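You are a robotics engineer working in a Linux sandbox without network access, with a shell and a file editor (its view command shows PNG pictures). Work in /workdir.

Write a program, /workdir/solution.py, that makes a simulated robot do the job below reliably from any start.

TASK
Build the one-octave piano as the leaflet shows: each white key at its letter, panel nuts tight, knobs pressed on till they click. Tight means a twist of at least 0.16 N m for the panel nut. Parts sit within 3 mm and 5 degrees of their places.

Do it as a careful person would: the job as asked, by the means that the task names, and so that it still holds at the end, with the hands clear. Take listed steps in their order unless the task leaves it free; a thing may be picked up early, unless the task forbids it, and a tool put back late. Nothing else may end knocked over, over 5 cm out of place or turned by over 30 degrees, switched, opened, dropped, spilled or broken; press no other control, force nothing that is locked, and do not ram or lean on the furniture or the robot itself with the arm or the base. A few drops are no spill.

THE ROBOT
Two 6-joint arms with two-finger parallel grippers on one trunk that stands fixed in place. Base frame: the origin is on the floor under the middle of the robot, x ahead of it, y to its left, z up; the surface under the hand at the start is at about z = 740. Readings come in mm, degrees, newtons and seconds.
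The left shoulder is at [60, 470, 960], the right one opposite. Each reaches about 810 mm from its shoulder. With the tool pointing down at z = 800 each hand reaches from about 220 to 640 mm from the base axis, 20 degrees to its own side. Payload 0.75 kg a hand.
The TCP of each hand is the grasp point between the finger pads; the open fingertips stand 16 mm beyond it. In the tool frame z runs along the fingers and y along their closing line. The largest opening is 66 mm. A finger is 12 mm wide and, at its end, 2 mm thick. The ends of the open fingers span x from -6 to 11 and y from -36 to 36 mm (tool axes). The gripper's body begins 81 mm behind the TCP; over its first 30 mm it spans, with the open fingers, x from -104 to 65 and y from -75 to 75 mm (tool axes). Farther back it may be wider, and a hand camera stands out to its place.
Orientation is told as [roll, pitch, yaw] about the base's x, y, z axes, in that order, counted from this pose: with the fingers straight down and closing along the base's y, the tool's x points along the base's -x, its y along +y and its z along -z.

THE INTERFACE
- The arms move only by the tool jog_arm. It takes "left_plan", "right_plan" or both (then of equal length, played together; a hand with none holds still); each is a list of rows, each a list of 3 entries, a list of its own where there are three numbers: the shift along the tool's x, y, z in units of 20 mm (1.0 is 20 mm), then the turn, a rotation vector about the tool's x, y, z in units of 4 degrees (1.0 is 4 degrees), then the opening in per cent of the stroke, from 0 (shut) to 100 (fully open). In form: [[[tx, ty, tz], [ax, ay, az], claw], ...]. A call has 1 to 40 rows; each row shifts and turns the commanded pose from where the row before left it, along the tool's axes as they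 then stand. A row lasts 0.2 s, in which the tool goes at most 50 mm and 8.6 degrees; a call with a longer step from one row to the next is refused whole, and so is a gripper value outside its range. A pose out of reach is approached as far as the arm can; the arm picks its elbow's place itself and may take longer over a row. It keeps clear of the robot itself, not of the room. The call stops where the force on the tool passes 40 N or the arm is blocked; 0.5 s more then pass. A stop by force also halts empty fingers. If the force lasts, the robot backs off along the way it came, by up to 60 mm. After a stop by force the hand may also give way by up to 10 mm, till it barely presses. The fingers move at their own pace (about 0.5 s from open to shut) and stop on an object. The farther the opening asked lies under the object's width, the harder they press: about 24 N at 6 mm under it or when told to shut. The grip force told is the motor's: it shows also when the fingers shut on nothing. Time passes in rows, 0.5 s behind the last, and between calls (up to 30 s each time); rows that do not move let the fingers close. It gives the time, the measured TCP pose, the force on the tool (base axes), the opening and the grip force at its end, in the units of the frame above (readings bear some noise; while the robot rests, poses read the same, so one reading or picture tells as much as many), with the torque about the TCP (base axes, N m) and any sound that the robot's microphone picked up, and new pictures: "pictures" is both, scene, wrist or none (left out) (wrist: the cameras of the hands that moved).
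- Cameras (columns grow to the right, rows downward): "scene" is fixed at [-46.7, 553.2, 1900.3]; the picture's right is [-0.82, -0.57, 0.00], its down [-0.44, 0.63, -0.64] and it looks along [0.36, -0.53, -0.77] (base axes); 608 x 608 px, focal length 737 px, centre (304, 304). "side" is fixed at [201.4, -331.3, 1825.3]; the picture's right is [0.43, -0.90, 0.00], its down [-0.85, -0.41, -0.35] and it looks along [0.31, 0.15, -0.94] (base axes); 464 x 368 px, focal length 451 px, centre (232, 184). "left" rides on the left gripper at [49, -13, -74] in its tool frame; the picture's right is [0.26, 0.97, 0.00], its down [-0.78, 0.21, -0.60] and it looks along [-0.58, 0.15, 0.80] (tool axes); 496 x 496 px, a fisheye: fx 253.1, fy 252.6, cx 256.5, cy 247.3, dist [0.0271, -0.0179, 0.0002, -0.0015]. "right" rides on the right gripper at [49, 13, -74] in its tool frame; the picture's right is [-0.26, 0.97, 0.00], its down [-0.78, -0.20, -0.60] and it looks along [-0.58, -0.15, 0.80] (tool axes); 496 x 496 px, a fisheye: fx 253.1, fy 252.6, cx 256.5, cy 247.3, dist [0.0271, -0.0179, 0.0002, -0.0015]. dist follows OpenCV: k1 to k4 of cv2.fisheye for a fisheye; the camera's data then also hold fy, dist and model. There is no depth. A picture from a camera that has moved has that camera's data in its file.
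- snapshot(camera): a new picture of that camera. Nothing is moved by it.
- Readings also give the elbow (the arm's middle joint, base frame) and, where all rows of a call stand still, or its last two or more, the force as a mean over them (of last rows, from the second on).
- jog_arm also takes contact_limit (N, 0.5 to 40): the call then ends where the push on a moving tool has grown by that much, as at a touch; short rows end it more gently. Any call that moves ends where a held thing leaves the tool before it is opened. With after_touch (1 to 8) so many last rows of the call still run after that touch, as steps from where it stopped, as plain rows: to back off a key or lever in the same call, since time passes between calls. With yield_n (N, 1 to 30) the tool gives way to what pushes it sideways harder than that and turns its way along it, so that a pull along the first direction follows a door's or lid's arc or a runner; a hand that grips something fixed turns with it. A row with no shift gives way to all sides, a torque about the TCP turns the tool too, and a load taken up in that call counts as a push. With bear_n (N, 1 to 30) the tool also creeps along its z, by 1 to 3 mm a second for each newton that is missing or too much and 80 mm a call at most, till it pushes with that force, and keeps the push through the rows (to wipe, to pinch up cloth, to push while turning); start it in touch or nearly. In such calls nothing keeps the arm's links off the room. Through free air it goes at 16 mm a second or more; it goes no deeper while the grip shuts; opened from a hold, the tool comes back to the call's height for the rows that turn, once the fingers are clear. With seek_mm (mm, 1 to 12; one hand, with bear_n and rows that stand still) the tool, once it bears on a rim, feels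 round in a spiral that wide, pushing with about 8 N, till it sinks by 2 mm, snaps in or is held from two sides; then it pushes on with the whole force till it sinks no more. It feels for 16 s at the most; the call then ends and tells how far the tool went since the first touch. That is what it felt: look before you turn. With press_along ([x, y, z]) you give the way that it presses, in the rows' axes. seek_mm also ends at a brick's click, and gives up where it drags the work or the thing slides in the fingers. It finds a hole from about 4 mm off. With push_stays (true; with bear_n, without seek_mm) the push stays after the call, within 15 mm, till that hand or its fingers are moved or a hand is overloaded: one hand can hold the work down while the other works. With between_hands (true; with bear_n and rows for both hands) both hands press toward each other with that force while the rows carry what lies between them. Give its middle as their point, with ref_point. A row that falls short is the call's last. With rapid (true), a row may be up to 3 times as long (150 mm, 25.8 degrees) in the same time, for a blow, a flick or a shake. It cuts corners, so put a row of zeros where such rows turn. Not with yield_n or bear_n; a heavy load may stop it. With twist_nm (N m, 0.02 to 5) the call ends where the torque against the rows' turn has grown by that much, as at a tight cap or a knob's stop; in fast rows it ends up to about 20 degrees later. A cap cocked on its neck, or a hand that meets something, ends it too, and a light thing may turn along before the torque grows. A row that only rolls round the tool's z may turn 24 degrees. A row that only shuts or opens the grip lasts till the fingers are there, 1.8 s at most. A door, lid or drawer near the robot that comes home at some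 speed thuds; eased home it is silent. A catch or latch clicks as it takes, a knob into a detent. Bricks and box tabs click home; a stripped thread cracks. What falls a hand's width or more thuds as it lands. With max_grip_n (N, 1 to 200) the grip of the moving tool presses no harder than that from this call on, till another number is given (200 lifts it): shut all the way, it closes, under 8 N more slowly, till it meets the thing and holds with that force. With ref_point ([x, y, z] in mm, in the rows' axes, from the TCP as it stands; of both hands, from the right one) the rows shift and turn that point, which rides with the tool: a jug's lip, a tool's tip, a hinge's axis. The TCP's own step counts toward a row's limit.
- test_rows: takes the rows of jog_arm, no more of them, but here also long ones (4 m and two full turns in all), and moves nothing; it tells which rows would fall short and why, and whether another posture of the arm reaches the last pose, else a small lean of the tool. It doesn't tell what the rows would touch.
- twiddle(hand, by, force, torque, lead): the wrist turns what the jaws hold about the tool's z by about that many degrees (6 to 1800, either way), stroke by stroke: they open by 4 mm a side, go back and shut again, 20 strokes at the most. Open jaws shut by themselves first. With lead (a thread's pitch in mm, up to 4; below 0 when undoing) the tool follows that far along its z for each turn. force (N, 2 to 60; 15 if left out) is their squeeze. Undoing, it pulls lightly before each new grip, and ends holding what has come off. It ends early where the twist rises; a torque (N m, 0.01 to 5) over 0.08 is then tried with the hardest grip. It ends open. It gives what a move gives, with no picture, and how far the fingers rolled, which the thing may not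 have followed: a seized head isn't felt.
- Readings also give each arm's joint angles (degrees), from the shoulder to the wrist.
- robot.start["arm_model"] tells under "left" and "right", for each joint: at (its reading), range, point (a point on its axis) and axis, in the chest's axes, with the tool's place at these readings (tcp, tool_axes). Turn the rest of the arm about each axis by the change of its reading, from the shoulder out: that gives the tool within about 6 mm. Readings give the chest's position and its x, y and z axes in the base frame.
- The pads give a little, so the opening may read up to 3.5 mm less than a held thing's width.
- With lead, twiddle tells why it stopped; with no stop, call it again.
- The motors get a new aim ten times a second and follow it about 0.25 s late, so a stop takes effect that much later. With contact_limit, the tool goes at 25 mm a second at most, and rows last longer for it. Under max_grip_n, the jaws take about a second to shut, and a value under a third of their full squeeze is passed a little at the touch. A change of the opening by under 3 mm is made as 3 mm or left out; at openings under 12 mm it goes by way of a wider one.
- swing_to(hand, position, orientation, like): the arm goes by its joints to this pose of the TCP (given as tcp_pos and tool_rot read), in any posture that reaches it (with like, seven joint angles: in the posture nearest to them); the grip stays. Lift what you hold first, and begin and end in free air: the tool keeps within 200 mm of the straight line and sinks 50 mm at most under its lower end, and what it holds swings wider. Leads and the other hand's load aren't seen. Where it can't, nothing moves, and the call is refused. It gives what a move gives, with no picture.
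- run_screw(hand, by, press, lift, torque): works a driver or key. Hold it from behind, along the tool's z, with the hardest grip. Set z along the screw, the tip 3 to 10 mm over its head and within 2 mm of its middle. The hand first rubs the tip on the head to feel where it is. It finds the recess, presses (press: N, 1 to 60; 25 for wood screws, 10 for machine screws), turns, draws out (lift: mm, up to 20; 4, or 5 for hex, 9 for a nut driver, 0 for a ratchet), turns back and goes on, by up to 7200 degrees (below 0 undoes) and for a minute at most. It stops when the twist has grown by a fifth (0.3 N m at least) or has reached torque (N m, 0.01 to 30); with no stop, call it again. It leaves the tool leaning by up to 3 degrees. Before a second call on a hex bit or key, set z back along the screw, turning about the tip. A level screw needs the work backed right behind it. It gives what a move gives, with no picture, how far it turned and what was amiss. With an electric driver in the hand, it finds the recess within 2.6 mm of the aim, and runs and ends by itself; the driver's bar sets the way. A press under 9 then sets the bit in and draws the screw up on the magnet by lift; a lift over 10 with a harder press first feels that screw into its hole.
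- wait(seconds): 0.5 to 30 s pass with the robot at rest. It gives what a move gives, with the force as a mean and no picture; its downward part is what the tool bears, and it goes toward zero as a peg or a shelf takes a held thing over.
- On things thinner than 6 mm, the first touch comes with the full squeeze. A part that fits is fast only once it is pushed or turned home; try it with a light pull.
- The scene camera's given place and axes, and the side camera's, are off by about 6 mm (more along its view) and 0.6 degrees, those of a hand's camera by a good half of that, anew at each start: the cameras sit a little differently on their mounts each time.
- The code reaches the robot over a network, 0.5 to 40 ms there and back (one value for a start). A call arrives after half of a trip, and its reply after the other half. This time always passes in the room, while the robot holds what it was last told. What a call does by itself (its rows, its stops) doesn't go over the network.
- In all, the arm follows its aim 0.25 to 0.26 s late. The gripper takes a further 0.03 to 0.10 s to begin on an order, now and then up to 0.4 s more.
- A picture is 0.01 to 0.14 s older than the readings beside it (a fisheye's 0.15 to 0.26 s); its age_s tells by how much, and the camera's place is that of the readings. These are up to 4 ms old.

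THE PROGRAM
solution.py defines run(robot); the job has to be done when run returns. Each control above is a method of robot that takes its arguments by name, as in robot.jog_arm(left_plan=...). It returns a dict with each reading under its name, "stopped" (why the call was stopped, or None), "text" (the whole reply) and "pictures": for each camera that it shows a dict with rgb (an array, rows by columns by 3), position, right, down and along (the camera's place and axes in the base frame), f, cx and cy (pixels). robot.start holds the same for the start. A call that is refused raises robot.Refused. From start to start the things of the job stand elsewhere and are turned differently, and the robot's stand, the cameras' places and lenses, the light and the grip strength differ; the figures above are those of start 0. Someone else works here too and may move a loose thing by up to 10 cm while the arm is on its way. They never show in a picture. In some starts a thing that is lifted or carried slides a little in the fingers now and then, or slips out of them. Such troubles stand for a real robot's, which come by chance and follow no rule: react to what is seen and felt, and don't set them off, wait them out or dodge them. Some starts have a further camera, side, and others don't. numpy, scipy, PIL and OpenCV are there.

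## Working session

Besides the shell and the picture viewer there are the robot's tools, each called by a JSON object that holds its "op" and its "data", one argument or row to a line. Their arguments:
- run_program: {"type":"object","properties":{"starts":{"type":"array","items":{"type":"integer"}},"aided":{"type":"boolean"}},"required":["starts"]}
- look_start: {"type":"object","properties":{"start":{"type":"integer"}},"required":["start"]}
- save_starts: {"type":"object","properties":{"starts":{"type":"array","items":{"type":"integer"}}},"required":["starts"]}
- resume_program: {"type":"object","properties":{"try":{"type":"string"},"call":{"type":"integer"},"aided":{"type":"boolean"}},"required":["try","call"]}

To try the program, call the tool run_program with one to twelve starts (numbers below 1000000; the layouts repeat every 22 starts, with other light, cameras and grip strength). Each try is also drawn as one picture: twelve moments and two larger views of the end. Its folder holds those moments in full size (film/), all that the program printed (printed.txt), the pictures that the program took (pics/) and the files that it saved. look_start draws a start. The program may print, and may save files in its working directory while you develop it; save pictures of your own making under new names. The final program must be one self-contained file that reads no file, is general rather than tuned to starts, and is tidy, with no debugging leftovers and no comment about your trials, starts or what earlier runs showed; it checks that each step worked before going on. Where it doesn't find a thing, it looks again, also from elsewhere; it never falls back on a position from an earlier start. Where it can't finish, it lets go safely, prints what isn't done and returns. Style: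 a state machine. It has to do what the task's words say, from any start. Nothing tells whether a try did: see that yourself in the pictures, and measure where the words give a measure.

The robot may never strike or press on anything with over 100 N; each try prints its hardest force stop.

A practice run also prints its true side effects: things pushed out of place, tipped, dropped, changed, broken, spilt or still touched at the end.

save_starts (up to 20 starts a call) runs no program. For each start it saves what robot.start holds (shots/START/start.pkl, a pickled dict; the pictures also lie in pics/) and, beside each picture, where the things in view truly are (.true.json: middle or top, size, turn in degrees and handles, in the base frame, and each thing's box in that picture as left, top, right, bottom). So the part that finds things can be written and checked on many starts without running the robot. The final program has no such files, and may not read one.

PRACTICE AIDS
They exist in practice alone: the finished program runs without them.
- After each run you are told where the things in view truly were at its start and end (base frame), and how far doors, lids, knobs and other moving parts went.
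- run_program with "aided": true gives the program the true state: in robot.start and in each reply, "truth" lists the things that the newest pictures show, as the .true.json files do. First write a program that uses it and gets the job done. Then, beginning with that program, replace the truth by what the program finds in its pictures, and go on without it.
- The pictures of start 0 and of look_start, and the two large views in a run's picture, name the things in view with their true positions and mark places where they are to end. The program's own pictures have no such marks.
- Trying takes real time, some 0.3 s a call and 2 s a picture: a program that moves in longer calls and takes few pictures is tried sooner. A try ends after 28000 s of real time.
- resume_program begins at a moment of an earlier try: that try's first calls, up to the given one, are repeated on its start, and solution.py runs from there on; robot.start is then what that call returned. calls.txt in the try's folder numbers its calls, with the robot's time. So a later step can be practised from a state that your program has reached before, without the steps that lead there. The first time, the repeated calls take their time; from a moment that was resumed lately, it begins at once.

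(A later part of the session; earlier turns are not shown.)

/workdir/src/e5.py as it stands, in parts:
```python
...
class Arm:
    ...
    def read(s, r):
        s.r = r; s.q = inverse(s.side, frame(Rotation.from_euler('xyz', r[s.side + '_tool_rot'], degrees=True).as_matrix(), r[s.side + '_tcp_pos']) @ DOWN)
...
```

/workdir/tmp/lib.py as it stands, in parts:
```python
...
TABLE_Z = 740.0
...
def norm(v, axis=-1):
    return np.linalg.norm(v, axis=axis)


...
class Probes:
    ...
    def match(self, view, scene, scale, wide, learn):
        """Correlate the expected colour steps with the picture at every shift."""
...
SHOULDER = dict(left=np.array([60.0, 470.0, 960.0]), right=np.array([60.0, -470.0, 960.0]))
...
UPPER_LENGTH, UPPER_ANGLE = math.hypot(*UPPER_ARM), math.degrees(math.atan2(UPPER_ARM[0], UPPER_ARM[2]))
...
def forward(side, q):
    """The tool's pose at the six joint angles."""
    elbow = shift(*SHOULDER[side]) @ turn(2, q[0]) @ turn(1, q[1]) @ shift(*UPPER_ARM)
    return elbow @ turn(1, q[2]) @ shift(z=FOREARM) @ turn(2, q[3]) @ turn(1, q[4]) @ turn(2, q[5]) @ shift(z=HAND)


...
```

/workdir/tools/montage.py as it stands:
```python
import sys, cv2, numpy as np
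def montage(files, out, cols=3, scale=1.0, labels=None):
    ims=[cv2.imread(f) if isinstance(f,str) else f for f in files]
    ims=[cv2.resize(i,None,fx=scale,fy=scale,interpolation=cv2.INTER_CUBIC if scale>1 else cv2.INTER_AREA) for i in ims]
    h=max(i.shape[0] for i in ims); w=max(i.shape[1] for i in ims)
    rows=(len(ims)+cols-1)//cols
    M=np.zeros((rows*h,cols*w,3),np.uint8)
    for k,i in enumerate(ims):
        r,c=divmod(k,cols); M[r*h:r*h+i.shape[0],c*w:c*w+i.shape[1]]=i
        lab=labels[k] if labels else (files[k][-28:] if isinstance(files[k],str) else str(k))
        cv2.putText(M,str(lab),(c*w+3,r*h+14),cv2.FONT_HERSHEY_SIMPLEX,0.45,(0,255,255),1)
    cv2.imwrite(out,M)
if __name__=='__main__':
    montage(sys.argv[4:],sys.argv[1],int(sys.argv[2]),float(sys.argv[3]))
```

```bash
cd /workdir; ls tools runs | head -120; cat tools/lg.py tools/mv.py tools/p1.py tools/dj.py tools/mock.py tools/v.py
```

```text
runs:
003_start0
004_start0
004_start1
005_start2
005_start4
005_start9
006_start2
006_start4
007_start4
008_start4
009_start1
009_start12
009_start17
009_start2
009_start4
009_start7
010_start0
010_start4
011_start4
012_start0
012_start4
013_start4
014_start4
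015_start4
016_start4
017_start2
017_start4
018_start1
018_start17
018_start7
019_start7
020_start7
021_start7
022_start7
023_start7
024_start7
025_start0
025_start1
025_start2
025_start3
025_start4
025_start5
025_start6
025_start7

tools:
a1.py
ba.py
ba0.py
ba1.py
ba2.py
build.sh
c1.py
c2.py
c3.py
c4.py
c5.py
chk_fk.py
crop.py
det.py
dj.py
dl.py
dv.py
fric.py
k1.py
k2.py
k3.py
k4.py
k5.py
k6.py
lay.py
lg.py
m1.py
m2.py
mock.py
models.py
montage.py
mv.py
ortho.py
p1.py
p2.py
plot.py
q1.py
q2.py
q3.py
q4.py
q5.py
s1.py
s2.py
s3.py
s4.py
s5.py
s6.py
t1.py
t2.py
v.py
w1.py
"""lg.py run from to : compact log"""
import sys,re
run,a,b=sys.argv[1],int(sys.argv[2]),int(sys.argv[3]); pat=sys.argv[4] if len(sys.argv)>4 else None
for l in open(f'/workdir/runs/{run}/log.txt'):
    m=re.match(r'\[(\d+) (\d+)s\] (.*)',l)
    if not m: print(l.rstrip()); continue
    if a<=int(m[1])<=b:
        t=m[3]
        if pat and not re.search(pat,t): continue
        if t.startswith('CALL'):
            if 'stopped' not in t and 'heard' not in t: continue
            t='CALL '+' | '.join(x for x in t.split(' | ') if 'stopped' in x or 'heard' in x)[:110]
        t=re.sub(r'-?\d+\.\d+',lambda x:('%.1f'%float(x[0])) if not re.search(r'(case|twists)',t) else x[0],t); t=re.sub(r'\s+',' ',t).replace('[ ','[').replace(' ]',']').replace('. ',' ').replace('poor: ','' if t.rstrip().endswith('poor:') else 'poor:')
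        print(m[1],t[:230])
exec(open('/workdir/tools/dj.py').read())
run,a,b=sys.argv[1],int(sys.argv[2]),int(sys.argv[3])
for n,clock,side,q0,aims,q,target,sag,fr,state,F,gap in pickle.load(open(f'/workdir/runs/{run}/moves.pkl','rb')):
    if a<=n<=b: print(n,state,len(aims),'q',q.round(1),'aim-q',(aims[-1]-q).round(2),'short',None if target is None else (target-q).round(2),'sag',sag[:3].round(2),fr[:3].round(2),F)
exec(open('/workdir/tools/lay.py').read().split("if __name__")[0])
WALLS={1:-686,2:-642,4:-644,7:-696,12:-634,17:-642}
def make(s):
    w=World({sd:inverse(sd,shift(300,SHOULDER[sd][1]*.9,1000)@DOWN) for sd in SHOULDER})
    for part,T in tworld(s): w.put(w.thing(part),T,[.1]*6)
    ymin=min(t.pose[1,3] for t in w.things if t.found)
    w.fixtures[WALL]=on_table(500,WALLS.get(s,min(-620,ymin-65)),0); w.note_fixtures(); return w
def lean(g): return round(math.degrees(math.asin(np.clip(-g.tool[2,0],-1,1))))*-1
def sim(s):
    w=make(s); P=Planner(w); todo=[p for p in LEAFLET]; out=[]; ims=[]; t0=time.process_time(); pulls=0
    while todo:
        part=todo[0]; t=w.thing(part)
        if not t.found:
            if part.shape.round:
                while P.stretch(w.case.pose[None],[part])[0]>EASY_REACH+12 and (r:=P.pull(todo)): w.case.local=r[2][-1]; out.append('PULL')
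                t.local=part.seat; out.append('%.0f/%.1f'%(P.stretch(w.case.pose[None],[part])[0],P.seat_costs(t,[g for g in grips(part) if g.final],part.seat)[0].min()))
            else: out.append(part.name+' absent')
            todo.pop(0); continue
        need=todo if part is PANEL else [part]
        if P.stretch(w.case.pose[None],need)[0]>EASY_REACH+(50 if part is BOARD else 12) and pulls<8:
            r=P.pull(todo)
            if r:
                g,o,poses=r; pulls+=1; w.case.local=poses[-1]; out.append('PULL(%.0f,%.0f|%d mm, yaw %.0f)'%(*apply(g.tool,TIP)[:2],6*len(poses),yaw_of(inv(w.case_at_first)@w.case.pose))); continue
        for n in range(4):
            leg=P.leg(t)
            if leg is None:
                G=grips(part); d=[]
                for sd in SHOULDER:
                    tools=t.pose@np.array([g.tool for g in G]); d.append('%s reach %d rate %d dist %.0f'%(sd[0],np.isfinite(P.strain(sd,tools)).sum(),np.isfinite(P.pick_costs(sd,t,G)[0]).sum(),norm(t.pose[:2,3]-SHOULDER[sd][:2])))
                out.append('\n   **NO %s (%.0f,%.0f,%.0f) seat %d %s\n'%(part.name,*t.pose[:2,3],yaw_of(t.pose),np.isfinite(P.seat_costs(t,[g for g in G if g.final],part.seat)[0]).sum(),d)); break
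            out.append('%s:%s%d%s'%(part.name.split()[-1],leg.side[0],-lean(leg.grip),('s%d'%norm(untwist(inv(leg.grip.held)@leg.grip.tool)[3:]) if leg.grip.span!=leg.grip.width else '')+(''  if leg.spot is None else '>(%.0f,%.0f)'%tuple(leg.spot[:2,3]))))
            if leg.spot is None: break
            t.local=leg.spot
        t.parent,t.local=w.case,part.seat; todo.pop(0)
    print(s,'%.0fs'%(time.process_time()-t0),' '.join(out),'moved %.0f'%norm(w.case.pose[:2,3]-w.case_at_first[:2,3]),flush=True)
for s in map(int,sys.argv[1:]): sim(s)
exec(open('/workdir/tools/dl.py').read())
exec(open('/workdir/src/dev.py').read().split('class _Robot')[0])
def job(path): return _load(glob.glob('/workdir/runs/'+path+'*')[0],None)[0]
def lastjob(run): return _load(sorted(glob.glob(f'/workdir/runs/{run}/state/*'),key=os.path.getmtime)[-1],None)[0]
def look(run,name):
    w,hand,data,free,focus=_load(glob.glob(f'/workdir/runs/{run}/look/*{name}*')[0],None); v=View(data); v.free=np.unpackbits(free)[:v.free.size].reshape(v.free.shape); return w,hand,v,focus
"""mock.py START [events]: runs solution.py on a kinematic mock in tmp/mock"""
import sys, os, json, glob, pickle, shutil
os.environ.setdefault('OPENBLAS_NUM_THREADS','1')
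exec(compile(open('/workdir/solution.py').read(),'/workdir/solution.py','exec'))
exec(''.join(l for l in open('/workdir/tools/dl.py').read().split('from montage import montage')[1].split('def draw')[0]))
exec(open('/workdir/tools/lay.py').read().split('\n',1)[1].split('def topmap')[0])
class Refused(Exception): pass
class Mock:
    Refused=Refused
    def __init__(s,n,events):
        st=pickle.load(open(f'/workdir/shots/{n}/start.pkl','rb')); s.st=st; s.rng=np.random.default_rng(n); s.events=events; s.n=0
        s.T={p:T for p,T in tworld(n)}; P=lambda x,y:min(norm(T[:2,3]-(x,y))-.8*p.shape.radius for p,T in s.T.items())
        for p in LEAFLET:
            while p not in s.T:
                x,y=s.rng.uniform(350,560),(s.rng.uniform(-540,-400) if p.kind!='green' else s.rng.uniform(150,280))
                if P(x,y)>p.shape.radius+5: s.T[p]=on_table(x,y,-90)
        s.cmd={h:Arm.reading(st,h) for h in SHOULDER}; s.q={h:inverse(h,s.cmd[h]) for h in SHOULDER}; s.gap=dict(left=66.,right=66.); s.held={}; s.inside={}; s.clock=0
        s.off={h:s.rng.normal(size=6)*JOINT_DOUBT*.6 for h in SHOULDER}
        s.mount={h:inv(s.cmd[h])@View(st['pictures'][h]).told for h in SHOULDER}; s.rays={}; s.start=s.reply([])
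    def tool(s,h): return forward(h,s.q[h]+s.off[h])
    def pic(s,h):
        d=dict(s.st['pictures'][h]); v=View(d); cam=s.tool(h)@s.mount[h]
        if h not in s.rays: r,c=np.indices((496,496)); s.rays[h]=v.rays(np.dstack([c,r]).reshape(-1,2).astype(float))
        scene=[(p.shape,inv(cam)@T) for p,T in s.T.items()]; _,t,f=render(scene,s.rays[h]); col,first=palette(scene)
        im=col[first[t]+f].reshape(496,496,3).astype(np.float32); v.hide_hand(s.mount[h],s.gap[h]); im[cv2.dilate(v.free,np.ones((7,7),np.uint8))==0]=25
        told=forward(h,s.q[h])@s.mount[h]; d.update(rgb=(cv2.GaussianBlur(im,(0,0),.8)+s.rng.normal(size=im.shape)*2).clip(0,255).astype(np.uint8),position=told[:3,3],right=told[:3,0],down=told[:3,1],along=told[:3,2]); return d
    def reply(s,pics,stopped=None,**k):
        r=dict(stopped=stopped,text='',clock=s.clock,pictures={h:s.pic(h) for h in pics},**k); s.n+=1
        for h in SHOULDER:
            T=forward(h,s.q[h]); r.update({h+'_tcp_pos':T[:3,3],h+'_tool_rot':Rotation.from_matrix((T@DOWN)[:3,:3]).as_euler('xyz',degrees=True),h+'_finger_gap':s.gap[h],h+'_contact_force':[0,0,0],h+'_ft_torque':[0,0,0],h+'_joint angles':[0]*7})
        for e in s.events.get(s.n,()): e(s)
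        return r
    def go(s,h):
        a=inverse(h,s.cmd[h])-(0,-.7,-.3,0,-.1,0); f=np.array([.13,.6,.4,.12,.15,.1]); s.q[h]=np.clip(s.q[h],a-f,a+f)
        if h in s.held:
            p,L=s.held[h]; T=s.tool(h)@L; s.T[p]=on_table(*T[:2,3],yaw_of(T)) if p is CASE else T
            for c,L in s.inside.items(): s.T[c]=s.T[CASE]@L
    def drop(s,h):
        p,_=s.held.pop(h); T=s.T[p]
        for o in LEAFLET:
            if p is not CASE and o.kind==p.kind and norm(untwist(inv(s.T[CASE]@o.seat)@T)[:2])<2: s.inside[p]=o.seat; s.T[p]=s.T[CASE]@o.seat; print('  mock: seated',p.name,'at',o.name,untwist(inv(s.T[p])@T)); return
        s.T[p]=on_table(*T[:2,3],yaw_of(T))
    def claw(s,h,g):
        if h in s.held:
            if g>s.gap[h]: s.drop(h); s.gap[h]=g
            return
        if g<1:
            ys=np.arange(-s.gap[h]/2,s.gap[h]/2,.2); X=apply(s.tool(h),np.c_[0*ys+3.7,ys,0*ys+13.5])
            for p,T in s.T.items():
                k=p.shape.distance(apply(inv(T),X))<0
                if k.any():
                    s.gap[h]=k.sum()*.2-1; s.inside.pop(p,None); s.held[h]=(p,shift(y=-ys[k].mean()*(p is not CASE))@inv(s.tool(h))@T); return
        s.gap[h]=g
    def jog_arm(s,left_plan=None,right_plan=None,pictures='none',**k):
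        h,rows=('left',left_plan) if left_plan else ('right',right_plan); assert 1<=len(rows)<=40
        for t,a,c in rows:
            assert norm(np.array(t))<=2.5 and norm(np.array(a[:2]))*4<=8.6 and 0<=c<=100
            s.cmd[h]=s.cmd[h]@twist(np.r_[np.array(t)*20,np.array(a)*4]); s.go(h); s.claw(h,c*.66); s.clock+=.2
        return s.reply([h] if pictures=='wrist' else [])
    def swing_to(s,hand,position,orientation,like):
        s.cmd[hand]=frame(Rotation.from_euler('xyz',orientation,degrees=True).as_matrix(),position)@DOWN; s.go(hand); return s.reply([])
    def snapshot(s,camera): return s.reply([camera])
n=int(sys.argv[1]); d=f'/workdir/tmp/mock{n}'; shutil.rmtree(d,ignore_errors=True); os.makedirs(d); os.chdir(d)
robot=Mock(n,eval(sys.argv[2]) if len(sys.argv)>2 else {}); calibrate_mount=lambda v,told,gap:told
run(robot)
exec(open('/workdir/tools/dj.py').read())
# v.py run name[:x0,y0,x1,y1] ...   (plain and overlay)
run=sys.argv[1]; ims=[]; mode=os.environ.get('M','po'); S=float(os.environ.get('S',1))
for a in sys.argv[2:]:
    n,_,b=a.partition(':'); w,hand,v,f=look(run,n); box=eval(b) if b else None
    if 'o' in mode: w.look(hand,v,f)
    if 'p' in mode: ims.append(draw(v,[],S,box,mask=False))
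    if 'o' in mode: ims.append(draw(v,w.others(hand),S,box))
montage(ims,'/workdir/tmp/a.png',max(1,int(1500//ims[0].shape[1])))
```

```bash
cd /workdir; cat tools/lay.py tools/dl.py; for s in 1 5; do python tools/lg.py 025_start$s 0 2000 'TROUBLE|PICK|seated|PULL' | cut -c1-150 | head -70; done
```

```text
exec(open('/workdir/tools/dl.py').read())
def tworld(s):
    """list of (part,pose) from truth"""
    T=truth(s); out=[]; wi=0; bi=0
    seen=set()
    sc=json.load(open(f'/workdir/shots/{s%22}/pics/000_scene.true.json'))['things']
    for t in T:
        n=t['name']; x,y=t['centre'][:2]
        if n=='piano case': out.append((CASE,on_table(x,y,t['yaw'])))
        elif n=='contact board': out.append((BOARD,on_table(x,y,t['yaw'])))
        elif n=='top panel': out.append((PANEL,on_table(x,y,t['yaw'],14)))
        elif n=='wide piano key': out.append((WHITES[7],on_table(x,y,t['yaw'])))
        elif n=='white piano key': out.append((WHITES[min(wi,6)],on_table(x,y,t['yaw']))); wi+=1
        elif n=='black piano key': out.append((BLACKS[min(bi,4)],on_table(x,y,t['yaw']))); bi+=1
    return out
def topmap(items,k=0.5,extra=()):
    im=np.full((int(620*k),int(1000*k),3),200,np.uint8)
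    f=lambda p:(int((350-p[1])*k),int((800-p[0])*k))
    for s in SHOULDER.values():
        for r in (600,): cv2.circle(im,f(s),int(r*k),(150,150,255),1)
    for part,T in items:
        for b,c in zip(part.shape.boxes,part.shape.faces[5::6]):
            P=apply(T,[(b[0,i],b[1,j],0) for i,j in ((0,0),(1,0),(1,1),(0,1))])
            cv2.fillConvexPoly(im,np.array([f(p) for p in P]),tuple(float(v)*(1.2 if part.kind=='white' else 1) for v in c[::-1]))
        if part.shape.round: cv2.circle(im,f(T[:3,3]),int(part.shape.hi[0]*k),tuple(float(v) for v in part.shape.faces[5][::-1]),-1)
        if part.kind=='white': cv2.putText(im,part.name[-1],f(apply(T,(0,-51,0))),0,.4,(0,0,255))
    for p in extra: cv2.circle(im,f(p),2,(255,0,255),-1)
    return im
if __name__=='__main__':
    montage([topmap(tworld(s),.375) for s in range(22)],'tmp/a.png',4)
import glob, pickle, sys, time, json, os
os.environ.setdefault('OPENBLAS_NUM_THREADS','1')
_src=''.join(open(f).read() for f in sorted(glob.glob('/workdir/lib/*.py')))
open('/workdir/tmp/lib.py','w').write(_src)
exec(compile(_src,'/workdir/tmp/lib.py','exec'))
np.set_printoptions(suppress=True,linewidth=220,precision=2)
sys.path.insert(0,'/workdir/tools')
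from montage import montage
def truth(start):
    T={}
    for f in sorted(glob.glob(f'/workdir/shots/{start%22}/pics/*.true.json'),key=lambda f:'scene' not in f):
        for t in json.load(open(f))['things']: T.setdefault((t['name'],tuple(t['centre'])),t)
    return list(T.values())
def draw(view, scene, S=1, box=None, gamma=0.7, mask=True):
    im=(255*(np.clip(view.rgb[:,:,::-1],0,255)/255)**gamma).astype(np.uint8)
    im=cv2.resize(im,None,fx=S,fy=S,interpolation=cv2.INTER_CUBIC)
    if mask:
        m=cv2.resize(view.free,None,fx=S,fy=S,interpolation=cv2.INTER_NEAREST); cs,_=cv2.findContours(m,cv2.RETR_LIST,cv2.CHAIN_APPROX_NONE); cv2.drawContours(im,cs,-1,(255,120,0),1)
    if scene:
      pr=Probes(view,scene,range(len(scene)),1,4)
      if len(pr.uv):
        sh,w=pr.nearest(np.zeros(len(pr.uv)),3.0); q=w/(pr.strength+1e-9)*(1+(sh/1.8)**2)**2
        for uv,s,w,st in zip(pr.uv,sh,q,pr.strength):
            if st<0.05: continue
            c=(0,255,0) if (w>0.3 and abs(s)<0.6) else (0,255,255) if (w>.3 and abs(s)<1.3) else (0,0,255) if w>0.3 else (255,0,255)
            p=((uv+.5)*S-.5)
            cv2.circle(im,(int(round(p[0]*8)),int(round(p[1]*8))),4 if S<2 else 7,c,-1,cv2.LINE_AA,3)
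    if box is not None: im=im[int(box[1]*S):int(box[3]*S),int(box[0]*S):int(box[2]*S)]
    return im
17 PICK contact board right tip [0 8.9 3.] lean -0 head 0 span 12 open 24 
38  seated [0.3 -0.2 1.3 2.0 -0.4 -0.1] 0.6/276
38 PULL key C tip [-25 -79.9 13.2] from [525.0 -172.5] -93 to [448.5 -208.0] -82
51 PICK key C right tip [-4.7 3 7.] lean -0 head -90 span 13 open 25 
73  seated [0.1 -0.1 -0.0 -0.3 0.7 0.0] 0.8/139
73 PICK key D right tip [0 16 3.4] lean 5 head -90 span 13 open 25 
97  seated [0.1 0.5 -0.3 0.4 0.2 0.0] 0.9/148
97 PICK key E left tip [4.7 3 3.] lean -0 head -90 span 13 open 25 [340 25.]
114 PICK key E right tip [4.7 16 3.4] lean -5 head -90 span 13 open 25 
143  seated [0.3 0.5 -0.2 0.5 0.6 -0.1] 0.9/152
143 PICK key F right tip [-5.1 3 7.4] lean 5 head -90 span 13 open 25 
199  TROUBLE it does not go onto its pins
207 PICK key F right tip [-5.1 3 7.] lean -0 head -90 span 13 open 25 
242  seated [1.2 -0.2 -0.1 0.2 0.5 0.7] 0.8/133
242 PICK key G right tip [-1.7 16 3.4] lean -5 head -90 span 13 open 25 
286  seated [0.6 0.4 -0.1 0.5 0.4 0.2] 0.9/140
286 PICK key A left tip [1.7 16 3.9] lean -10 head -90 span 13 open 25 [365 0.]
303 PICK key A right tip [1.7 16 3.4] lean -5 head -90 span 13 open 25 
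330  seated [0.3 0.5 -0.2 0.7 0.2 0.2] 0.9/148
330 PICK key B right tip [5.1 16 3.4] lean -5 head -90 span 13 open 25 
356  seated [0.4 0.5 -0.1 0.6 -0.0 0.3] 0.9/154
356 PICK wide key C right tip [0 -45 5.1] lean -25 head 90 span 23 open 35 [415 -25.]
371 PICK wide key C right tip [-4.7 3 7.4] lean 5 head -90 span 23 open 35 
434  TROUBLE it does not go onto its pins
442 PICK wide key C right tip [-4.7 3 7.] lean -0 head -90 span 23 open 35 
498  TROUBLE it does not go onto its pins
506 PICK wide key C right tip [-4.7 3 7.] lean -0 head -90 span 23 open 35 
566  TROUBLE it does not go onto its pins
576 PICK wide key C right tip [-4.7 3 7.] lean -0 head -90 span 23 open 35 
596  seated [0.7 -0.3 -0.6 1.3 0.8 0.3] 0.8/140
596 PICK black key 1 right tip [0 0 14.5] lean -0 head -90 span 10 open 22 
620  seated [-1.1 -0.8 1.1 0.5 -0.7 -0.8] 0.5/98
620 PICK black key 2 right tip [0 0 14.5] lean -0 head -90 span 10 open 22 
646  seated [-1.2 -0.7 1.9 1.0 0.7 -1.8] 0.5/103
646 PICK black key 3 right tip [0 0 14.9] lean -5 head -90 span 10 open 22 
672  seated [-0.7 -0.9 1.5 0.5 -1.2 -0.0] 0.6/101
672 PICK black key 4 right tip [0 0 16.6] lean 25 head -90 span 10 open 22 
698  seated [-1.1 -0.3 0.5 0.4 -0.2 -0.2] 0.6/105
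698 PICK black key 5 left tip [0 -12 17.7] lean 40 head -90 span 24 open 36 [390 -25.]
715 PICK black key 5 right tip [0 0 14.5] lean -0 head -90 span 10 open 22 
740  seated [-1.1 -0.5 1.2 0.3 -1.4 -0.1] 0.6/102
740 PULL top panel tip [25 79 36.] from [470.6 -196.5] -81 to [452.0 -213.1] -85
753 PICK top panel right tip [0 0 1.2] lean -0 head 0 span 58 open 70 
780  seated [-0.2 0.1 0.9 0.2 -0.1 -0.1] 0.9/273
780 PICK left nut right tip [-3.7 0 4.] lean -0 head 180 span 23 open 35 
857  seated [-0.0 -0.0 0.7 0.0 -0.0 0.] 0.7/56
860 PICK right nut right tip [3.2 -1.9 4.] lean -0 head -30 span 23 open 35 
964  seated [0.0 0.0 -0.3 -0.0 -0.0 0.] 0.8/55
964 PICK red knob right tip [-0 -3.7 4.] lean -0 head -90 span 19 open 31 
989  seated [0.0 0.0 1.3 -0.0 0.0 -0.] 0.6/45
989 PICK yellow knob right tip [-3.7 0 4.] lean -0 head 180 span 19 open 31 
1012  seated [0.0 0.1 1.7 -0.0 0.0 -0.] 0.6/48
1012 PICK green knob left tip [-3.2 1.9 4.] lean -0 head 150 span 19 open 31 [315 25.]
1029 PICK green knob right tip [3.7 0 4.] lean -0 head 0 span 19 open 31 
1057  seated [0.0 0.0 1.9 -0.0 0.0 0.] 0.5/46
17 PULL contact board tip [-25 -79.9 14.1] from [612.9 -138.2] -99 to [570.6 -156.4] -92
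29 PICK contact board right tip [0 8.9 3.9] lean -10 head 180 span 12 open 24 
51  seated [-0.4 -0.3 0.2 0.4 -0.4 0.1] 0.8/225
51 PULL key C tip [-25 -79.9 13.2] from [577.8 -155.4] -90 to [513.1 -152.4] -87
62 PULL key C tip [-107.5 -68 15.] from [523.1 -163.3] -88 to [511.9 -164.7] -85
77 PICK key C right tip [-4.7 3 8.3] lean 15 head -90 span 13 open 25 
99  seated [-0.3 0.3 0.7 -0.2 0.3 1.0] 0.9/127
99 PICK key D right tip [0 3 3.9] lean 10 head -90 span 13 open 25 
123  seated [-0.2 0.3 0.7 -0.3 0.6 0.1] 0.9/138
123 PICK key E left tip [0 -45 5.1] lean -25 head 90 span 23 open 35 [390 0.]
140 PICK key E right tip [4.7 16 3.4] lean 5 head -90 span 13 open 25 
168  seated [-0.3 0.5 0.2 0.3 -0.3 0.0] 0.9/144
168 PICK key F right tip [-5.1 16 7.4] lean 5 head -90 span 13 open 25 
192  seated [0.7 0.6 0.1 0.2 0.3 0.4] 0.9/138
192 PICK key G right tip [-1.7 16 3.] lean -0 head -90 span 13 open 25 
225  seated [0.4 0.6 0.4 0.1 -0.2 0.4] 0.9/141
225 PICK key A left tip [1.7 16 3.] lean -0 head -90 span 13 open 25 [390 25.]
240 PICK key A right tip [1.7 16 3.4] lean -5 head -90 span 13 open 25 
283  seated [0.1 0.6 0.1 0.5 -0.1 -0.1] 0.9/145
283 PICK key B right tip [5.1 16 3.4] lean -5 head -90 span 13 open 25 
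314  seated [0.4 0.4 0.1 0.8 -0.7 -0.5] 0.9/156
314 PICK wide key C left tip [0 -45 5.1] lean -25 head 90 span 23 open 35 [390 0.]
334 PICK wide key C right tip [-4.7 3 7.4] lean 5 head -90 span 23 open 35 
389  TROUBLE it does not go onto its pins
399 PICK wide key C right tip [-4.7 3 7.] lean -0 head -90 span 23 open 35 
453  TROUBLE it does not go onto its pins
461 PICK wide key C right tip [-4.7 3 7.] lean -0 head -90 span 23 open 35 
490  seated [0.9 -0.2 -0.1 1.0 0.2 0.9] 0.8/145
490 PULL black key 1 tip [107.5 33 37.] from [516.6 -164.8] -84 to [482.3 -296.4] -103
501 PICK black key 1 right tip [0 0 16.6] lean 25 head -90 span 10 open 22 
525  seated [0.4 -0.3 0.2 0.7 0.6 1.2] 0.4/93
525 PICK black key 2 right tip [0 0 15.4] lean -10 head -90 span 10 open 22 
551  seated [-1.1 0.2 0.5 0.2 -2.2 -1.2] 0.5/100
551 PICK black key 3 left tip [0 8 3.] lean -0 head 90 span 12 open 24 [340 25.]
568 PICK black key 3 right tip [0 0 14.9] lean 5 head -90 span 10 open 22 
595  seated [-0.9 -0.6 1.2 0.4 4.2 0.9] 0.7/100
595 PICK black key 4 left tip [0 8 3.] lean -0 head 90 span 12 open 24 [340 25.]
610 PICK black key 4 right tip [0 0 14.9] lean 5 head -90 span 10 open 22 
635  seated [-1.1 -0.8 1.3 -0.3 3.5 0.8] 0.6/102
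635 PICK black key 5 left tip [0 -30 6.2] lean 40 head -90 span 12 open 24 [440 -25.]
652 PICK black key 5 right tip [0 0 14.9] lean 5 head -90 span 10 open 22 
691  TROUBLE it does not go onto its pins
699 PICK black key 5 right tip [0 0 14.5] lean -0 head -90 span 10 open 22 
725  seated [0.8 0.1 1.5 0.0 2.1 0.3] 0.6/99
725 PULL top panel tip [107.5 33 37.] from [496.7 -200.1] -94 to [471.5 -281.8] -104
736 PULL top panel tip [107.5 33 37.] from [475.9 -238.5] -102 to [469.5 -278.5] -105
747 PICK top panel right tip [0 0 1.2] lean -0 head 0 span 58 open 70 
776  seated [0.1 0.8 1.2 -0.1 0.1 0.3] 0.9/282
776 PICK left nut right tip [-3.2 1.9 4.] lean -0 head 150 span 23 open 35 
868  seated [-0.1 0 0.9 -0 -0.0 -0.] 0.5/50
868 PICK right nut right tip [0 0 5.3] lean -15 head -90 span 23 open 35 [490 -500.]
875  TROUBLE the fingers did not get down round the right nut
877 PICK right nut right tip [0 0 5.3] lean -15 head -90 span 23 open 35 [490 -500.]
882  TROUBLE the fingers did not get down round the right nut
884 PICK right nut right tip [0 0 5.3] lean -15 head -90 span 23 open 35 [490 -500.]
898 PICK right nut right tip [0 3.7 4.] lean -0 head 90 span 23 open 35 
989  seated [0.0 0.1 -0.1 -0.1 0.0 0.] 0.5/56
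989 PICK red knob right tip [0 0 4.9] lean -10 head -90 span 19 open 31 [540 -500.]
1006 PICK red knob right tip [-3.2 1.9 4.] lean -0 head 150 span 19 open 31 
1029  seated [-0.1 0.0 1.7 -0.0 -0.1 -0.] 0.5/45
1029 PICK yellow knob right tip [-3.2 -1.9 4.] lean -0 head -150 span 19 open 31 
1055  seated [-0.1 0.1 1.8 -0.0 -0.0 0.] 0.5/48
1055 PICK green knob left tip [-1.9 -3.2 4.] lean -0 head -120 span 19 open 31 [340 25.]
1070 PICK green knob right tip [-1.9 -3.2 4.] lean -0 head -120 span 19 open 31 
1102  seated [-0.0 0.1 2.0 -0.1 -0.0 0.] 0.5/48
```

```bash
cd /workdir; cat > tools/sg.py <<'EOF'
exec(open('/workdir/tools/dj.py').read())
import glob
for run in sys.argv[1:]:
    M=pickle.load(open(f'/workdir/runs/{run}/moves.pkl','rb'))
    rows=[]; prev=None
    for n,clock,side,q0,aims,q,target,sag,fr,state,F,gap in M:
        if side!='right' or target is None or state not in('PICK','FIT','SET_DOWN','PULL') or len(aims)!=2: continue
        d=q-q0
        if np.abs(d[:3]).min()<0.15: continue
        T=forward('right',q)
        if state=='FIT' and T[2,3]<TABLE_Z+52: continue
        rows.append((n,*q,*d,*(aims[-1]-q),*(target-q),gap))
    A=np.array(rows)
    if len(A)<20: continue
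    q,d,e,short=A[:,1:7],A[:,7:13],A[:,13:19],A[:,19:25]
    r=np.array([norm(forward('right',v)[:2,3]-SHOULDER['right'][:2]) for v in q])
    r2=r-UPPER_LENGTH*np.sin(np.radians(q[:,1]+UPPER_ANGLE))
    print(run,len(A),'short sd',short.std(0))
    for j,lev in((0,r),(1,r),(2,r2)):
        s=np.sign(d[:,j]); one=np.ones(len(A)); L=(lev-lev.mean())/100
        out=[]
        for X in (np.c_[one,s],np.c_[one,s,L],np.c_[one,s,L,s*L],np.c_[one,s,L,s*L,d[:,j]],np.c_[one,s,L,s*L,d[:,j],np.sign(d[:,(2 if j==1 else 1)])]):
            c=np.linalg.lstsq(X,e[:,j],rcond=None)[0]; res=e[:,j]-X@c; out.append('%s sd %.2f'%(c.round(2),res.std()))
        print('  j',j,'pos %.2f'%(s>0).mean(),*out,'ac %.2f'%np.corrcoef(res[1:],res[:-1])[0,1],sep=' | ')
EOF
python tools/sg.py 025_start0 025_start1 025_start3 025_start5 025_start7
```

```text
025_start0 106 short sd [0.09 0.19 0.35 0.19 0.26 0.2 ]
  j | 0 | pos 0.07 | [0.01 0.12] sd 0.09 | [0.   0.12 0.03] sd 0.09 | [ 0.01  0.12 -0.   -0.03] sd 0.09 | [ 0.01  0.15 -0.   -0.04 -0.08] sd 0.09 | [-0.05  0.18 -0.   -0.04 -0.14  0.07] sd 0.08 | ac 0.34
  j | 1 | pos 0.98 | [-1.26  0.9 ] sd 0.28 | [-1.25  0.89 -0.13] sd 0.27 | [-1.53  1.17  1.45 -1.58] sd 0.27 | [-1.6   1.1   1.63 -1.77  0.11] sd 0.26 | [-1.54  0.83  1.51 -1.64  0.04 -0.32] sd 0.24 | ac 0.23
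  j | 2 | pos 0.05 | [-0.44  0.49] sd 0.38 | [-0.44  0.49 -0.01] sd 0.38 | [-0.43  0.5  -0.09 -0.08] sd 0.38 | [-0.43  0.39 -0.22 -0.27  0.1 ] sd 0.37 | [-0.52  0.42 -0.17 -0.23  0.11  0.13] sd 0.37 | ac 0.39
025_start1 179 short sd [0.09 0.15 0.21 0.17 0.2  0.22]
  j | 0 | pos 0.07 | [-0.01  0.15] sd 0.09 | [-0.02  0.15  0.02] sd 0.09 | [-0.01  0.15 -0.   -0.03] sd 0.09 | [ 0.02  0.21 -0.02 -0.05 -0.09] sd 0.09 | [-0.01  0.24 -0.04 -0.08 -0.11  0.05] sd 0.08 | ac 0.39
  j | 1 | pos 0.97 | [-1.29  0.95] sd 0.13 | [-1.27  0.94 -0.08] sd 0.12 | [-1.22  0.88 -0.2   0.12] sd 0.11 | [-1.22  0.89 -0.2   0.12 -0.01] sd 0.11 | [-1.21  0.87 -0.2   0.12 -0.03 -0.04] sd 0.11 | ac 0.26
  j | 2 | pos 0.09 | [-0.39  0.47] sd 0.21 | [-0.38  0.49 -0.17] sd 0.20 | [-0.39  0.47 -0.09  0.08] sd 0.20 | [-0.39  0.47 -0.09  0.08  0.  ] sd 0.20 | [-0.26  0.48 -0.17  0.01 -0.03 -0.15] sd 0.19 | ac 0.25
025_start3 126 short sd [0.08 0.18 0.3  0.14 0.23 0.19]
  j | 0 | pos 0.05 | [-0.01  0.18] sd 0.09 | [-0.01  0.18 -0.03] sd 0.09 | [-0.03  0.16 -0.18 -0.15] sd 0.09 | [-0.02  0.24 -0.36 -0.36 -0.23] sd 0.08 | [-0.05  0.25 -0.38 -0.38 -0.26  0.03] sd 0.08 | ac 0.48
  j | 1 | pos 0.97 | [-1.29  0.88] sd 0.20 | [-1.29  0.88 -0.14] sd 0.19 | [-1.26  0.85 -1.81  1.66] sd 0.19 | [-1.25  0.87 -1.94  1.8  -0.02] sd 0.19 | [-1.24  0.8  -2.08  1.94 -0.05 -0.08] sd 0.19 | ac 0.32
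  j | 2 | pos 0.07 | [-0.41  0.4 ] sd 0.34 | [-0.41  0.4   0.02] sd 0.34 | [-0.4   0.41 -0.96 -1.04] sd 0.33 | [-0.3   0.76 -1.35 -1.21 -0.24] sd 0.31 | [-0.27  0.75 -1.41 -1.26 -0.24 -0.04] sd 0.31 | ac 0.38
025_start5 156 short sd [0.09 0.18 0.36 0.19 0.29 0.23]
  j | 0 | pos 0.07 | [-0.01  0.17] sd 0.09 | [-0.01  0.17 -0.03] sd 0.09 | [-0.01  0.17 -0.09 -0.06] sd 0.09 | [-0.01  0.17 -0.09 -0.06 -0.01] sd 0.09 | [-0.02  0.17 -0.09 -0.06 -0.01  0.01] sd 0.09 | ac 0.33
  j | 1 | pos 0.97 | [-1.31  1.  ] sd 0.19 | [-1.29  0.98 -0.07] sd 0.18 | [-0.83  0.52 -0.93  0.86] sd 0.18 | [-0.83  0.51 -0.93  0.86  0.01] sd 0.18 | [-0.83  0.48 -0.93  0.86  0.   -0.03] sd 0.18 | ac 0.28
  j | 2 | pos 0.10 | [-0.54  0.41] sd 0.35 | [-0.54  0.41 -0.25] sd 0.34 | [-0.54  0.41 -0.15  0.13] sd 0.34 | [-0.54  0.4  -0.15  0.13  0.01] sd 0.34 | [-0.69  0.45 -0.02  0.26  0.01  0.2 ] sd 0.33 | ac 0.27
025_start7 36 short sd [0.07 0.14 0.24 0.17 0.23 0.21]
  j | 0 | pos 0.08 | [0.03 0.17] sd 0.07 | [0.03 0.16 0.02] sd 0.07 | [-0.05  0.09  0.18  0.16] sd 0.07 | [ 0.02  0.25  0.05  0.02 -0.31] sd 0.07 | [ 0.01  0.25  0.05  0.02 -0.31  0.01] sd 0.07 | ac 0.29
  j | 1 | pos 1.00 | [-0.13 -0.13] sd 0.15 | [-0.13 -0.13 -0.06] sd 0.14 | [-0.13 -0.13 -0.03 -0.03] sd 0.14 | [-0.08 -0.08 -0.04 -0.04 -0.08] sd 0.14 | [-0.09 -0.09 -0.04 -0.04 -0.11 -0.06] sd 0.13 | ac 0.33
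  j | 2 | pos 0.03 | [-0.61  0.4 ] sd 0.24 | [-0.58  0.43 -0.23] sd 0.22 | [-0.6   0.41 -0.14  0.09] sd 0.22 | [-0.68  0.55 -0.2   0.16 -0.2 ] sd 0.20 | [-0.34  0.54 -0.15  0.21 -0.2  -0.34] sd 0.20 | ac 0.25
```

```bash
cd /workdir; cat > tools/sg2.py <<'EOF'
exec(open('/workdir/tools/dj.py').read())
import re
tot=[]
for run in sys.argv[1:]:
    M={m[0]:m for m in pickle.load(open(f'/workdir/runs/{run}/moves.pkl','rb'))}
    for l in open(f'/workdir/runs/{run}/log.txt'):
        m=re.match(r'\[(\d+) \d+s\]\s+down \[(.*)\]',l)
        if m:
            v=np.array(m[2].split(),float); n=int(m[1]); tot.append(v)
            if norm(v)>1.8:
                print(run,n,v)
                for k in (n-2,n-1,n):
                    _,clock,side,q0,aims,q,target,sag,fr,state,F,gap=M[k]
                    print('     ',side[0],'q',q[:3].round(0),'want',(target-q0)[:3].round(2),'short',(target-q)[[0,1,2,4]].round(2),'aim-q',(aims[-1]-q)[:3].round(2),'sag',sag[:3].round(2),fr[:3].round(2),F)
print(len(tot),np.std(tot,0))
EOF
python tools/sg2.py 025_start{1,2,3,4,5,7}
```

```text
025_start1 148 [-0.47 -2.03 -0.07]
      r q [16. 43. 80.] want [-0.21  1.53 -0.8 ] short [-0.07 -0.07  0.14  0.09] aim-q [-0.18 -0.44 -0.71] sag [ 0.05 -1.18 -0.46] [0.16 0.8  0.38] [-5.1, -1.6, 0.3]
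      r q [15. 44. 79.] want [-0.33  1.34 -0.68] short [ 0.1   0.08 -0.17 -0.05] aim-q [-0.05 -0.34 -0.93] sag [ 0.02 -1.2  -0.4 ] [0.17 0.79 0.36] [-5.7, -2.0, 1.1]
      r q [15. 45. 78.] want [-0.16  1.17 -1.05] short [ 0.2   0.1  -0.18  0.24] aim-q [ 0.1  -0.28 -1.02] sag [ 0.05 -1.18 -0.46] [0.16 0.8  0.38] [-6.4, -1.5, 2.2]
025_start3 684 [-1.48 -1.68 -0.32]
      r q [ 21.  27. 112.] want [-0.48  1.78 -0.37] short [-0.07  0.21 -0.04  0.08] aim-q [-0.36 -0.1  -0.96] sag [-0.06 -1.16 -0.52] [0.23 0.85 0.39] [-3.6, -1.2, 2.2]
      r q [ 21.  29. 111.] want [-0.4   1.79 -0.64] short [ 0.08 -0.16  0.16  0.14] aim-q [-0.25 -0.35 -0.78] sag [-0.09 -1.07 -0.54] [0.24 0.89 0.4 ] [-3.6, -1.4, 3.0]
      r q [ 20.  30. 111.] want [-0.25  0.99 -0.48] short [0.38 0.04 0.05 0.1 ] aim-q [ 0.09 -0.22 -0.82] sag [-0.06 -1.13 -0.49] [0.23 0.86 0.38] [-4.7, -2.7, 3.5]
025_start4 57 [ 4.32 -1.43 -1.98]
      r q [24. 55. 53.] want [-0.2   1.32 -1.2 ] short [-0.01  0.27 -0.56  0.4 ] aim-q [-0.14 -0.25 -1.29] sag [ 0.   -1.24 -0.37] [0.13 0.73 0.37] [-7.4, -2.9, 1.5]
      r q [24. 56. 51.] want [-0.22  1.75 -1.7 ] short [-0.22  0.17 -0.08  0.16] aim-q [-0.36 -0.19 -1.15] sag [-0.   -1.13 -0.6 ] [0.14 0.77 0.47] [-7.8, -2.3, 2.0]
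      r q [24. 57. 50.] want [-0.43  1.43 -1.38] short [-0.28  0.46 -0.35  0.33] aim-q [-0.53  0.18 -1.46] sag [-0.08 -1.07 -0.63] [0.17 0.8  0.48] [-4.0, -0.6, 2.1]
025_start4 64 [ 4.67 -1.51 -1.41]
      r q [24. 55. 52.] want [-0.16  1.49 -1.67] short [ 0.18 -0.42  0.38 -0.34] aim-q [-0.17 -0.54 -0.8 ] sag [-0.13 -1.01 -0.74] [0.22 0.89 0.44] [-8.0, -3.3, 1.0]
      r q [24. 56. 52.] want [-0.03  1.08 -0.78] short [-0.04  0.53 -0.78  0.51] aim-q [-0.25  0.16 -1.73] sag [-0.05 -1.19 -0.58] [0.19 0.81 0.37] [-7.7, -1.9, 2.8]
      r q [24. 58. 50.] want [-0.25  1.8  -2.07] short [-0.28  0.14  0.21 -0.12] aim-q [-0.53 -0.1  -0.89] sag [-0.05 -1.09 -0.69] [0.19 0.85 0.41] [-8.2, -1.3, 3.3]
025_start4 71 [ 3.36 -2.53  1.05]
      r q [24. 55. 53.] want [-0.09  1.19 -1.08] short [ 0.3   0.32 -0.74  0.39] aim-q [-0.08  0.03 -1.69] sag [-0.13 -1.17 -0.59] [0.25 0.88 0.36] [-8.2, -3.1, 1.8]
      r q [24. 57. 51.] want [ 0.08  1.82 -1.89] short [-0.21 -0.02  0.06 -0.08] aim-q [-0.07 -0.23 -1.03] sag [-0.08 -1.11 -0.69] [0.22 0.9  0.4 ] [-8.9, -3.2, 1.7]
      r q [24. 58. 50.] want [-0.42  1.25 -1.24] short [-0.39 -0.06  0.16 -0.11] aim-q [-0.72 -0.28 -0.92] sag [-0.12 -1.12 -0.68] [0.21 0.9  0.4 ] [-8.8, -3.1, 1.6]
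025_start4 78 [ 5.18 -0.7  -2.38]
      r q [24. 55. 53.] want [-0.02  1.57 -1.33] short [ 0.21  0.23 -0.65  0.49] aim-q [-0.21 -0.03 -1.61] sag [-0.25 -1.17 -0.63] [0.29 0.91 0.32] [-7.3, -3.7, 0.6]
      r q [24. 56. 51.] want [ 0.    1.72 -1.8 ] short [-0.    0.1   0.27 -0.03] aim-q [-0.24 -0.1  -0.83] sag [-0.25 -1.13 -0.73] [0.29 0.93 0.37] [-8.4, -3.3, 3.3]
      r q [24. 58. 49.] want [-0.21  1.37 -1.02] short [-0.2   0.05  0.56 -0.36] aim-q [-0.74 -0.13 -0.48] sag [-0.25 -1.11 -0.69] [0.29 0.93 0.35] [-8.4, -2.0, 5.8]
025_start4 85 [ 1.05 -2.52  2.62]
      r q [24. 55. 53.] want [ 0.02  1.39 -1.77] short [ 0.02  0.01 -0.53  0.39] aim-q [-0.08 -0.23 -1.19] sag [-0.29 -1.2  -0.46] [0.3  0.97 0.2 ] [-8.4, -3.7, 1.1]
      r q [24. 56. 51.] want [-0.19  1.49 -1.66] short [-0.16  0.19 -0.22  0.11] aim-q [-0.74 -0.04 -1.01] sag [-0.29 -1.2  -0.55] [0.3  0.97 0.24] [-7.2, -1.1, 3.3]
      r q [24. 58. 50.] want [-0.37  1.46 -1.52] short [-0.17 -0.17 -0.12  0.03] aim-q [-0.82 -0.29 -1.04] sag [-0.35 -1.12 -0.65] [0.3  1.01 0.28] [-6.5, -0.8, 2.2]
025_start4 92 [-0.87 -1.59 -1.11]
      r q [13. 37. 93.] want [ 0.1   1.39 -0.49] short [ 0.09 -0.06  0.09  0.1 ] aim-q [-0.02 -0.36 -0.84] sag [-0.41 -1.25 -0.6 ] [0.3  0.95 0.33] [-5.2, -1.0, 1.0]
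      r q [13. 38. 92.] want [-0.18  1.35 -0.62] short [ 0.57 -0.09  0.09 -0.16] aim-q [-0.12 -0.4  -0.82] sag [-0.39 -1.26 -0.59] [0.3  0.95 0.32] [-4.2, -0.1, 0.7]
      r q [13. 39. 92.] want [ 0.3   0.97 -0.67] short [ 0.26  0.2  -0.13  0.16] aim-q [ 0.3  -0.17 -0.98] sag [-0.15 -1.3  -0.55] [0.2  0.93 0.31] [-4.7, -1.9, 1.5]
025_start5 532 [-0.47 -1.29 -2.37]
      r q [-6. 64. 37.] want [-0.11  1.43 -2.48] short [ 0.18  0.48 -0.38  0.07] aim-q [-0.03 -0.16 -1.28] sag [-0.05 -1.52 -0.46] [0.17 0.87 0.44] [-9.8, 1.4, 1.3]
      r q [-6. 66. 35.] want [-0.02  2.4  -2.55] short [-0.01  0.33 -0.58  0.55] aim-q [-0.05 -0.02 -1.71] sag [ 0.03 -1.31 -0.62] [0.13 0.96 0.51] [-11.7, 1.9, 0.4]
      r q [-6. 68. 31.] want [-0.22  2.14 -3.1 ] short [-0.16  0.07  0.25 -0.04] aim-q [-0.26 -0.2  -1.02] sag [ 0.03 -1.26 -0.72] [0.13 0.98 0.55] [-12.6, 0.9, 1.7]
025_start5 875 [ 1.24 -3.94 -1.82]
      r q [-12.  25. 119.] want [-0.25  1.18  0.15] short [-0.16 -0.43  0.15 -0.1 ] aim-q [-0.26 -0.32 -0.56] sag [ 0.05 -0.84 -1.31] [0.15 0.95 0.6 ] [-1.6, -0.2, 2.1]
      r q [-13.  26. 118.] want [-0.5   1.18 -0.44] short [ 0.08 -0.13  1.34 -0.58] aim-q [-0.11 -0.28 -0.54] sag [-0.02 -1.02 -1.25] [0.18 0.87 0.63] [-3.0, 1.6, 2.0]
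      r q [-13.  27. 118.] want [-0.25  1.01  0.71] short [-0.05  0.08  0.47 -0.04] aim-q [-0.21 -0.13 -0.03] sag [ 0.01 -1.06 -1.05] [0.16 0.85 0.54] [0.9, -0.1, 1.3]
025_start5 882 [ 1.77 -3.36 -1.3 ]
      r q [-12.  25. 118.] want [-0.4   1.64 -0.21] short [-0.15 -0.13  1.   -0.35] aim-q [-0.32 -0.31 -0.46] sag [ 0.   -1.01 -0.82] [0.17 0.83 0.64] [-3.7, 0.9, 3.5]
      r q [-13.  26. 119.] want [-0.49  1.47  0.41] short [0.17 0.02 0.03 0.54] aim-q [-0.09 -0.23 -0.01] sag [-0.06 -1.07 -0.57] [0.2  0.81 0.53] [0.4, 0.3, 0.8]
      r q [-13.  28. 118.] want [-0.17  1.15 -0.6 ] short [-0.02 -0.03  0.54 -0.22] aim-q [-0.2  -0.27 -0.56] sag [-0.   -1.06 -0.56] [0.18 0.81 0.54] [-3.2, 0.4, 2.1]
130 [0.96 0.8  0.67]
```

```bash
cd /workdir; python tools/lg.py 025_start4 36 100 | cut -c1-170 | head -40; M=o S=1.5 python tools/v.py 025_start4 0053 0058
```

```text
36 CHECK contact board 
38 look 0038_019 r 0.2s jump 0.3 case 0.67/825 contact board 0.78/188 
38  seated [-0.0 -0.4 0.4 0.4 -0.4 0.1] 0.8/188
38 PULL key C tip [25 -79.9 13.2] from [569.5 -162.8] -97 to [438.2 -169.5] -100
40 look 0040_020 r 0.2s jump 0.2 case 0.64/789 case 0.64/789 
44  down [0.3 0.7 0.1]
52 look 0052_021 r 0.2s jump 0.3 case 0.62/786 case 0.62/786 
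52 PULL key C tip [-25 79 37.7] from [508.8 -174.7] -99 to [433.7 -165.7] -95
53 look 0053_022 r 0.2s jump 0.8 case 0.58/825 case 0.58/825 
57  down [4.3 -1.4 -2.0]
57  TROUBLE the fingers did not get down round the case
57 RECOVER key C 
59 look 0059_023 r 0.2s jump 0.4 case 0.52/808 
59 PULL key C tip [-25 79 37.7] from [509.2 -174.8] -99 to [434.0 -165.7] -95
60 look 0060_024 r 0.1s jump 0.4 case 0.57/798 case 0.57/798 
64  down [4.7 -1.5 -1.4]
64  TROUBLE the fingers did not get down round the case
64 RECOVER key C 
66 look 0066_025 r 0.2s jump 0.3 case 0.54/810 
66 PULL key C tip [-25 79 37.7] from [509.3 -174.9] -99 to [434.1 -165.8] -95
67 look 0067_026 r 0.1s jump 0.4 case 0.57/801 case 0.57/801 
71  down [3.4 -2.5 1.1]
71  TROUBLE the fingers did not get down round the case
71 RECOVER key C 
73 look 0073_027 r 0.2s jump 0.3 case 0.54/796 
73 PULL key C tip [-25 79 37.7] from [509.4 -175.0] -99 to [434.2 -165.8] -95
74 look 0074_028 r 0.1s jump 0.2 case 0.57/796 case 0.57/796 
78  down [5.2 -0.7 -2.4]
78  TROUBLE the fingers did not get down round the case
78 RECOVER key C 
80 look 0080_029 r 0.2s jump 0.2 case 0.54/803 
80 PULL key C tip [-25 79 37.7] from [509.4 -174.9] -99 to [434.2 -165.8] -95
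81 look 0081_030 r 0.2s jump 0.3 case 0.56/826 case 0.56/826 
85  down [1.1 -2.5 2.6]
85  TROUBLE the fingers did not get down round the case
85 RECOVER key C 
87 look 0087_031 r 0.2s jump 0.3 case 0.55/808 
87 PICK key C right tip [-4.7 3 7.9] lean 10 head -90 span 13 open 25 
88 look 0088_032 r 0.4s jump 0.5 case 0.51/191 key C 0.91/122 
92  down [-0.9 -1.6 -1.1]Traceback (most recent call last):
  File "/workdir/tools/v.py", line 5, in <module>
    n,_,b=a.partition(':'); w,hand,v,f=look(run,n); box=eval(b) if b else None
                                       ~~~~^^^^^^^
  File "<string>", line 6, in look
IndexError: list index out of range
```

```bash
cd /workdir; M=po S=2 python tools/v.py 025_start4 0053_:60,60,430,400
```

```text
(no output)
```

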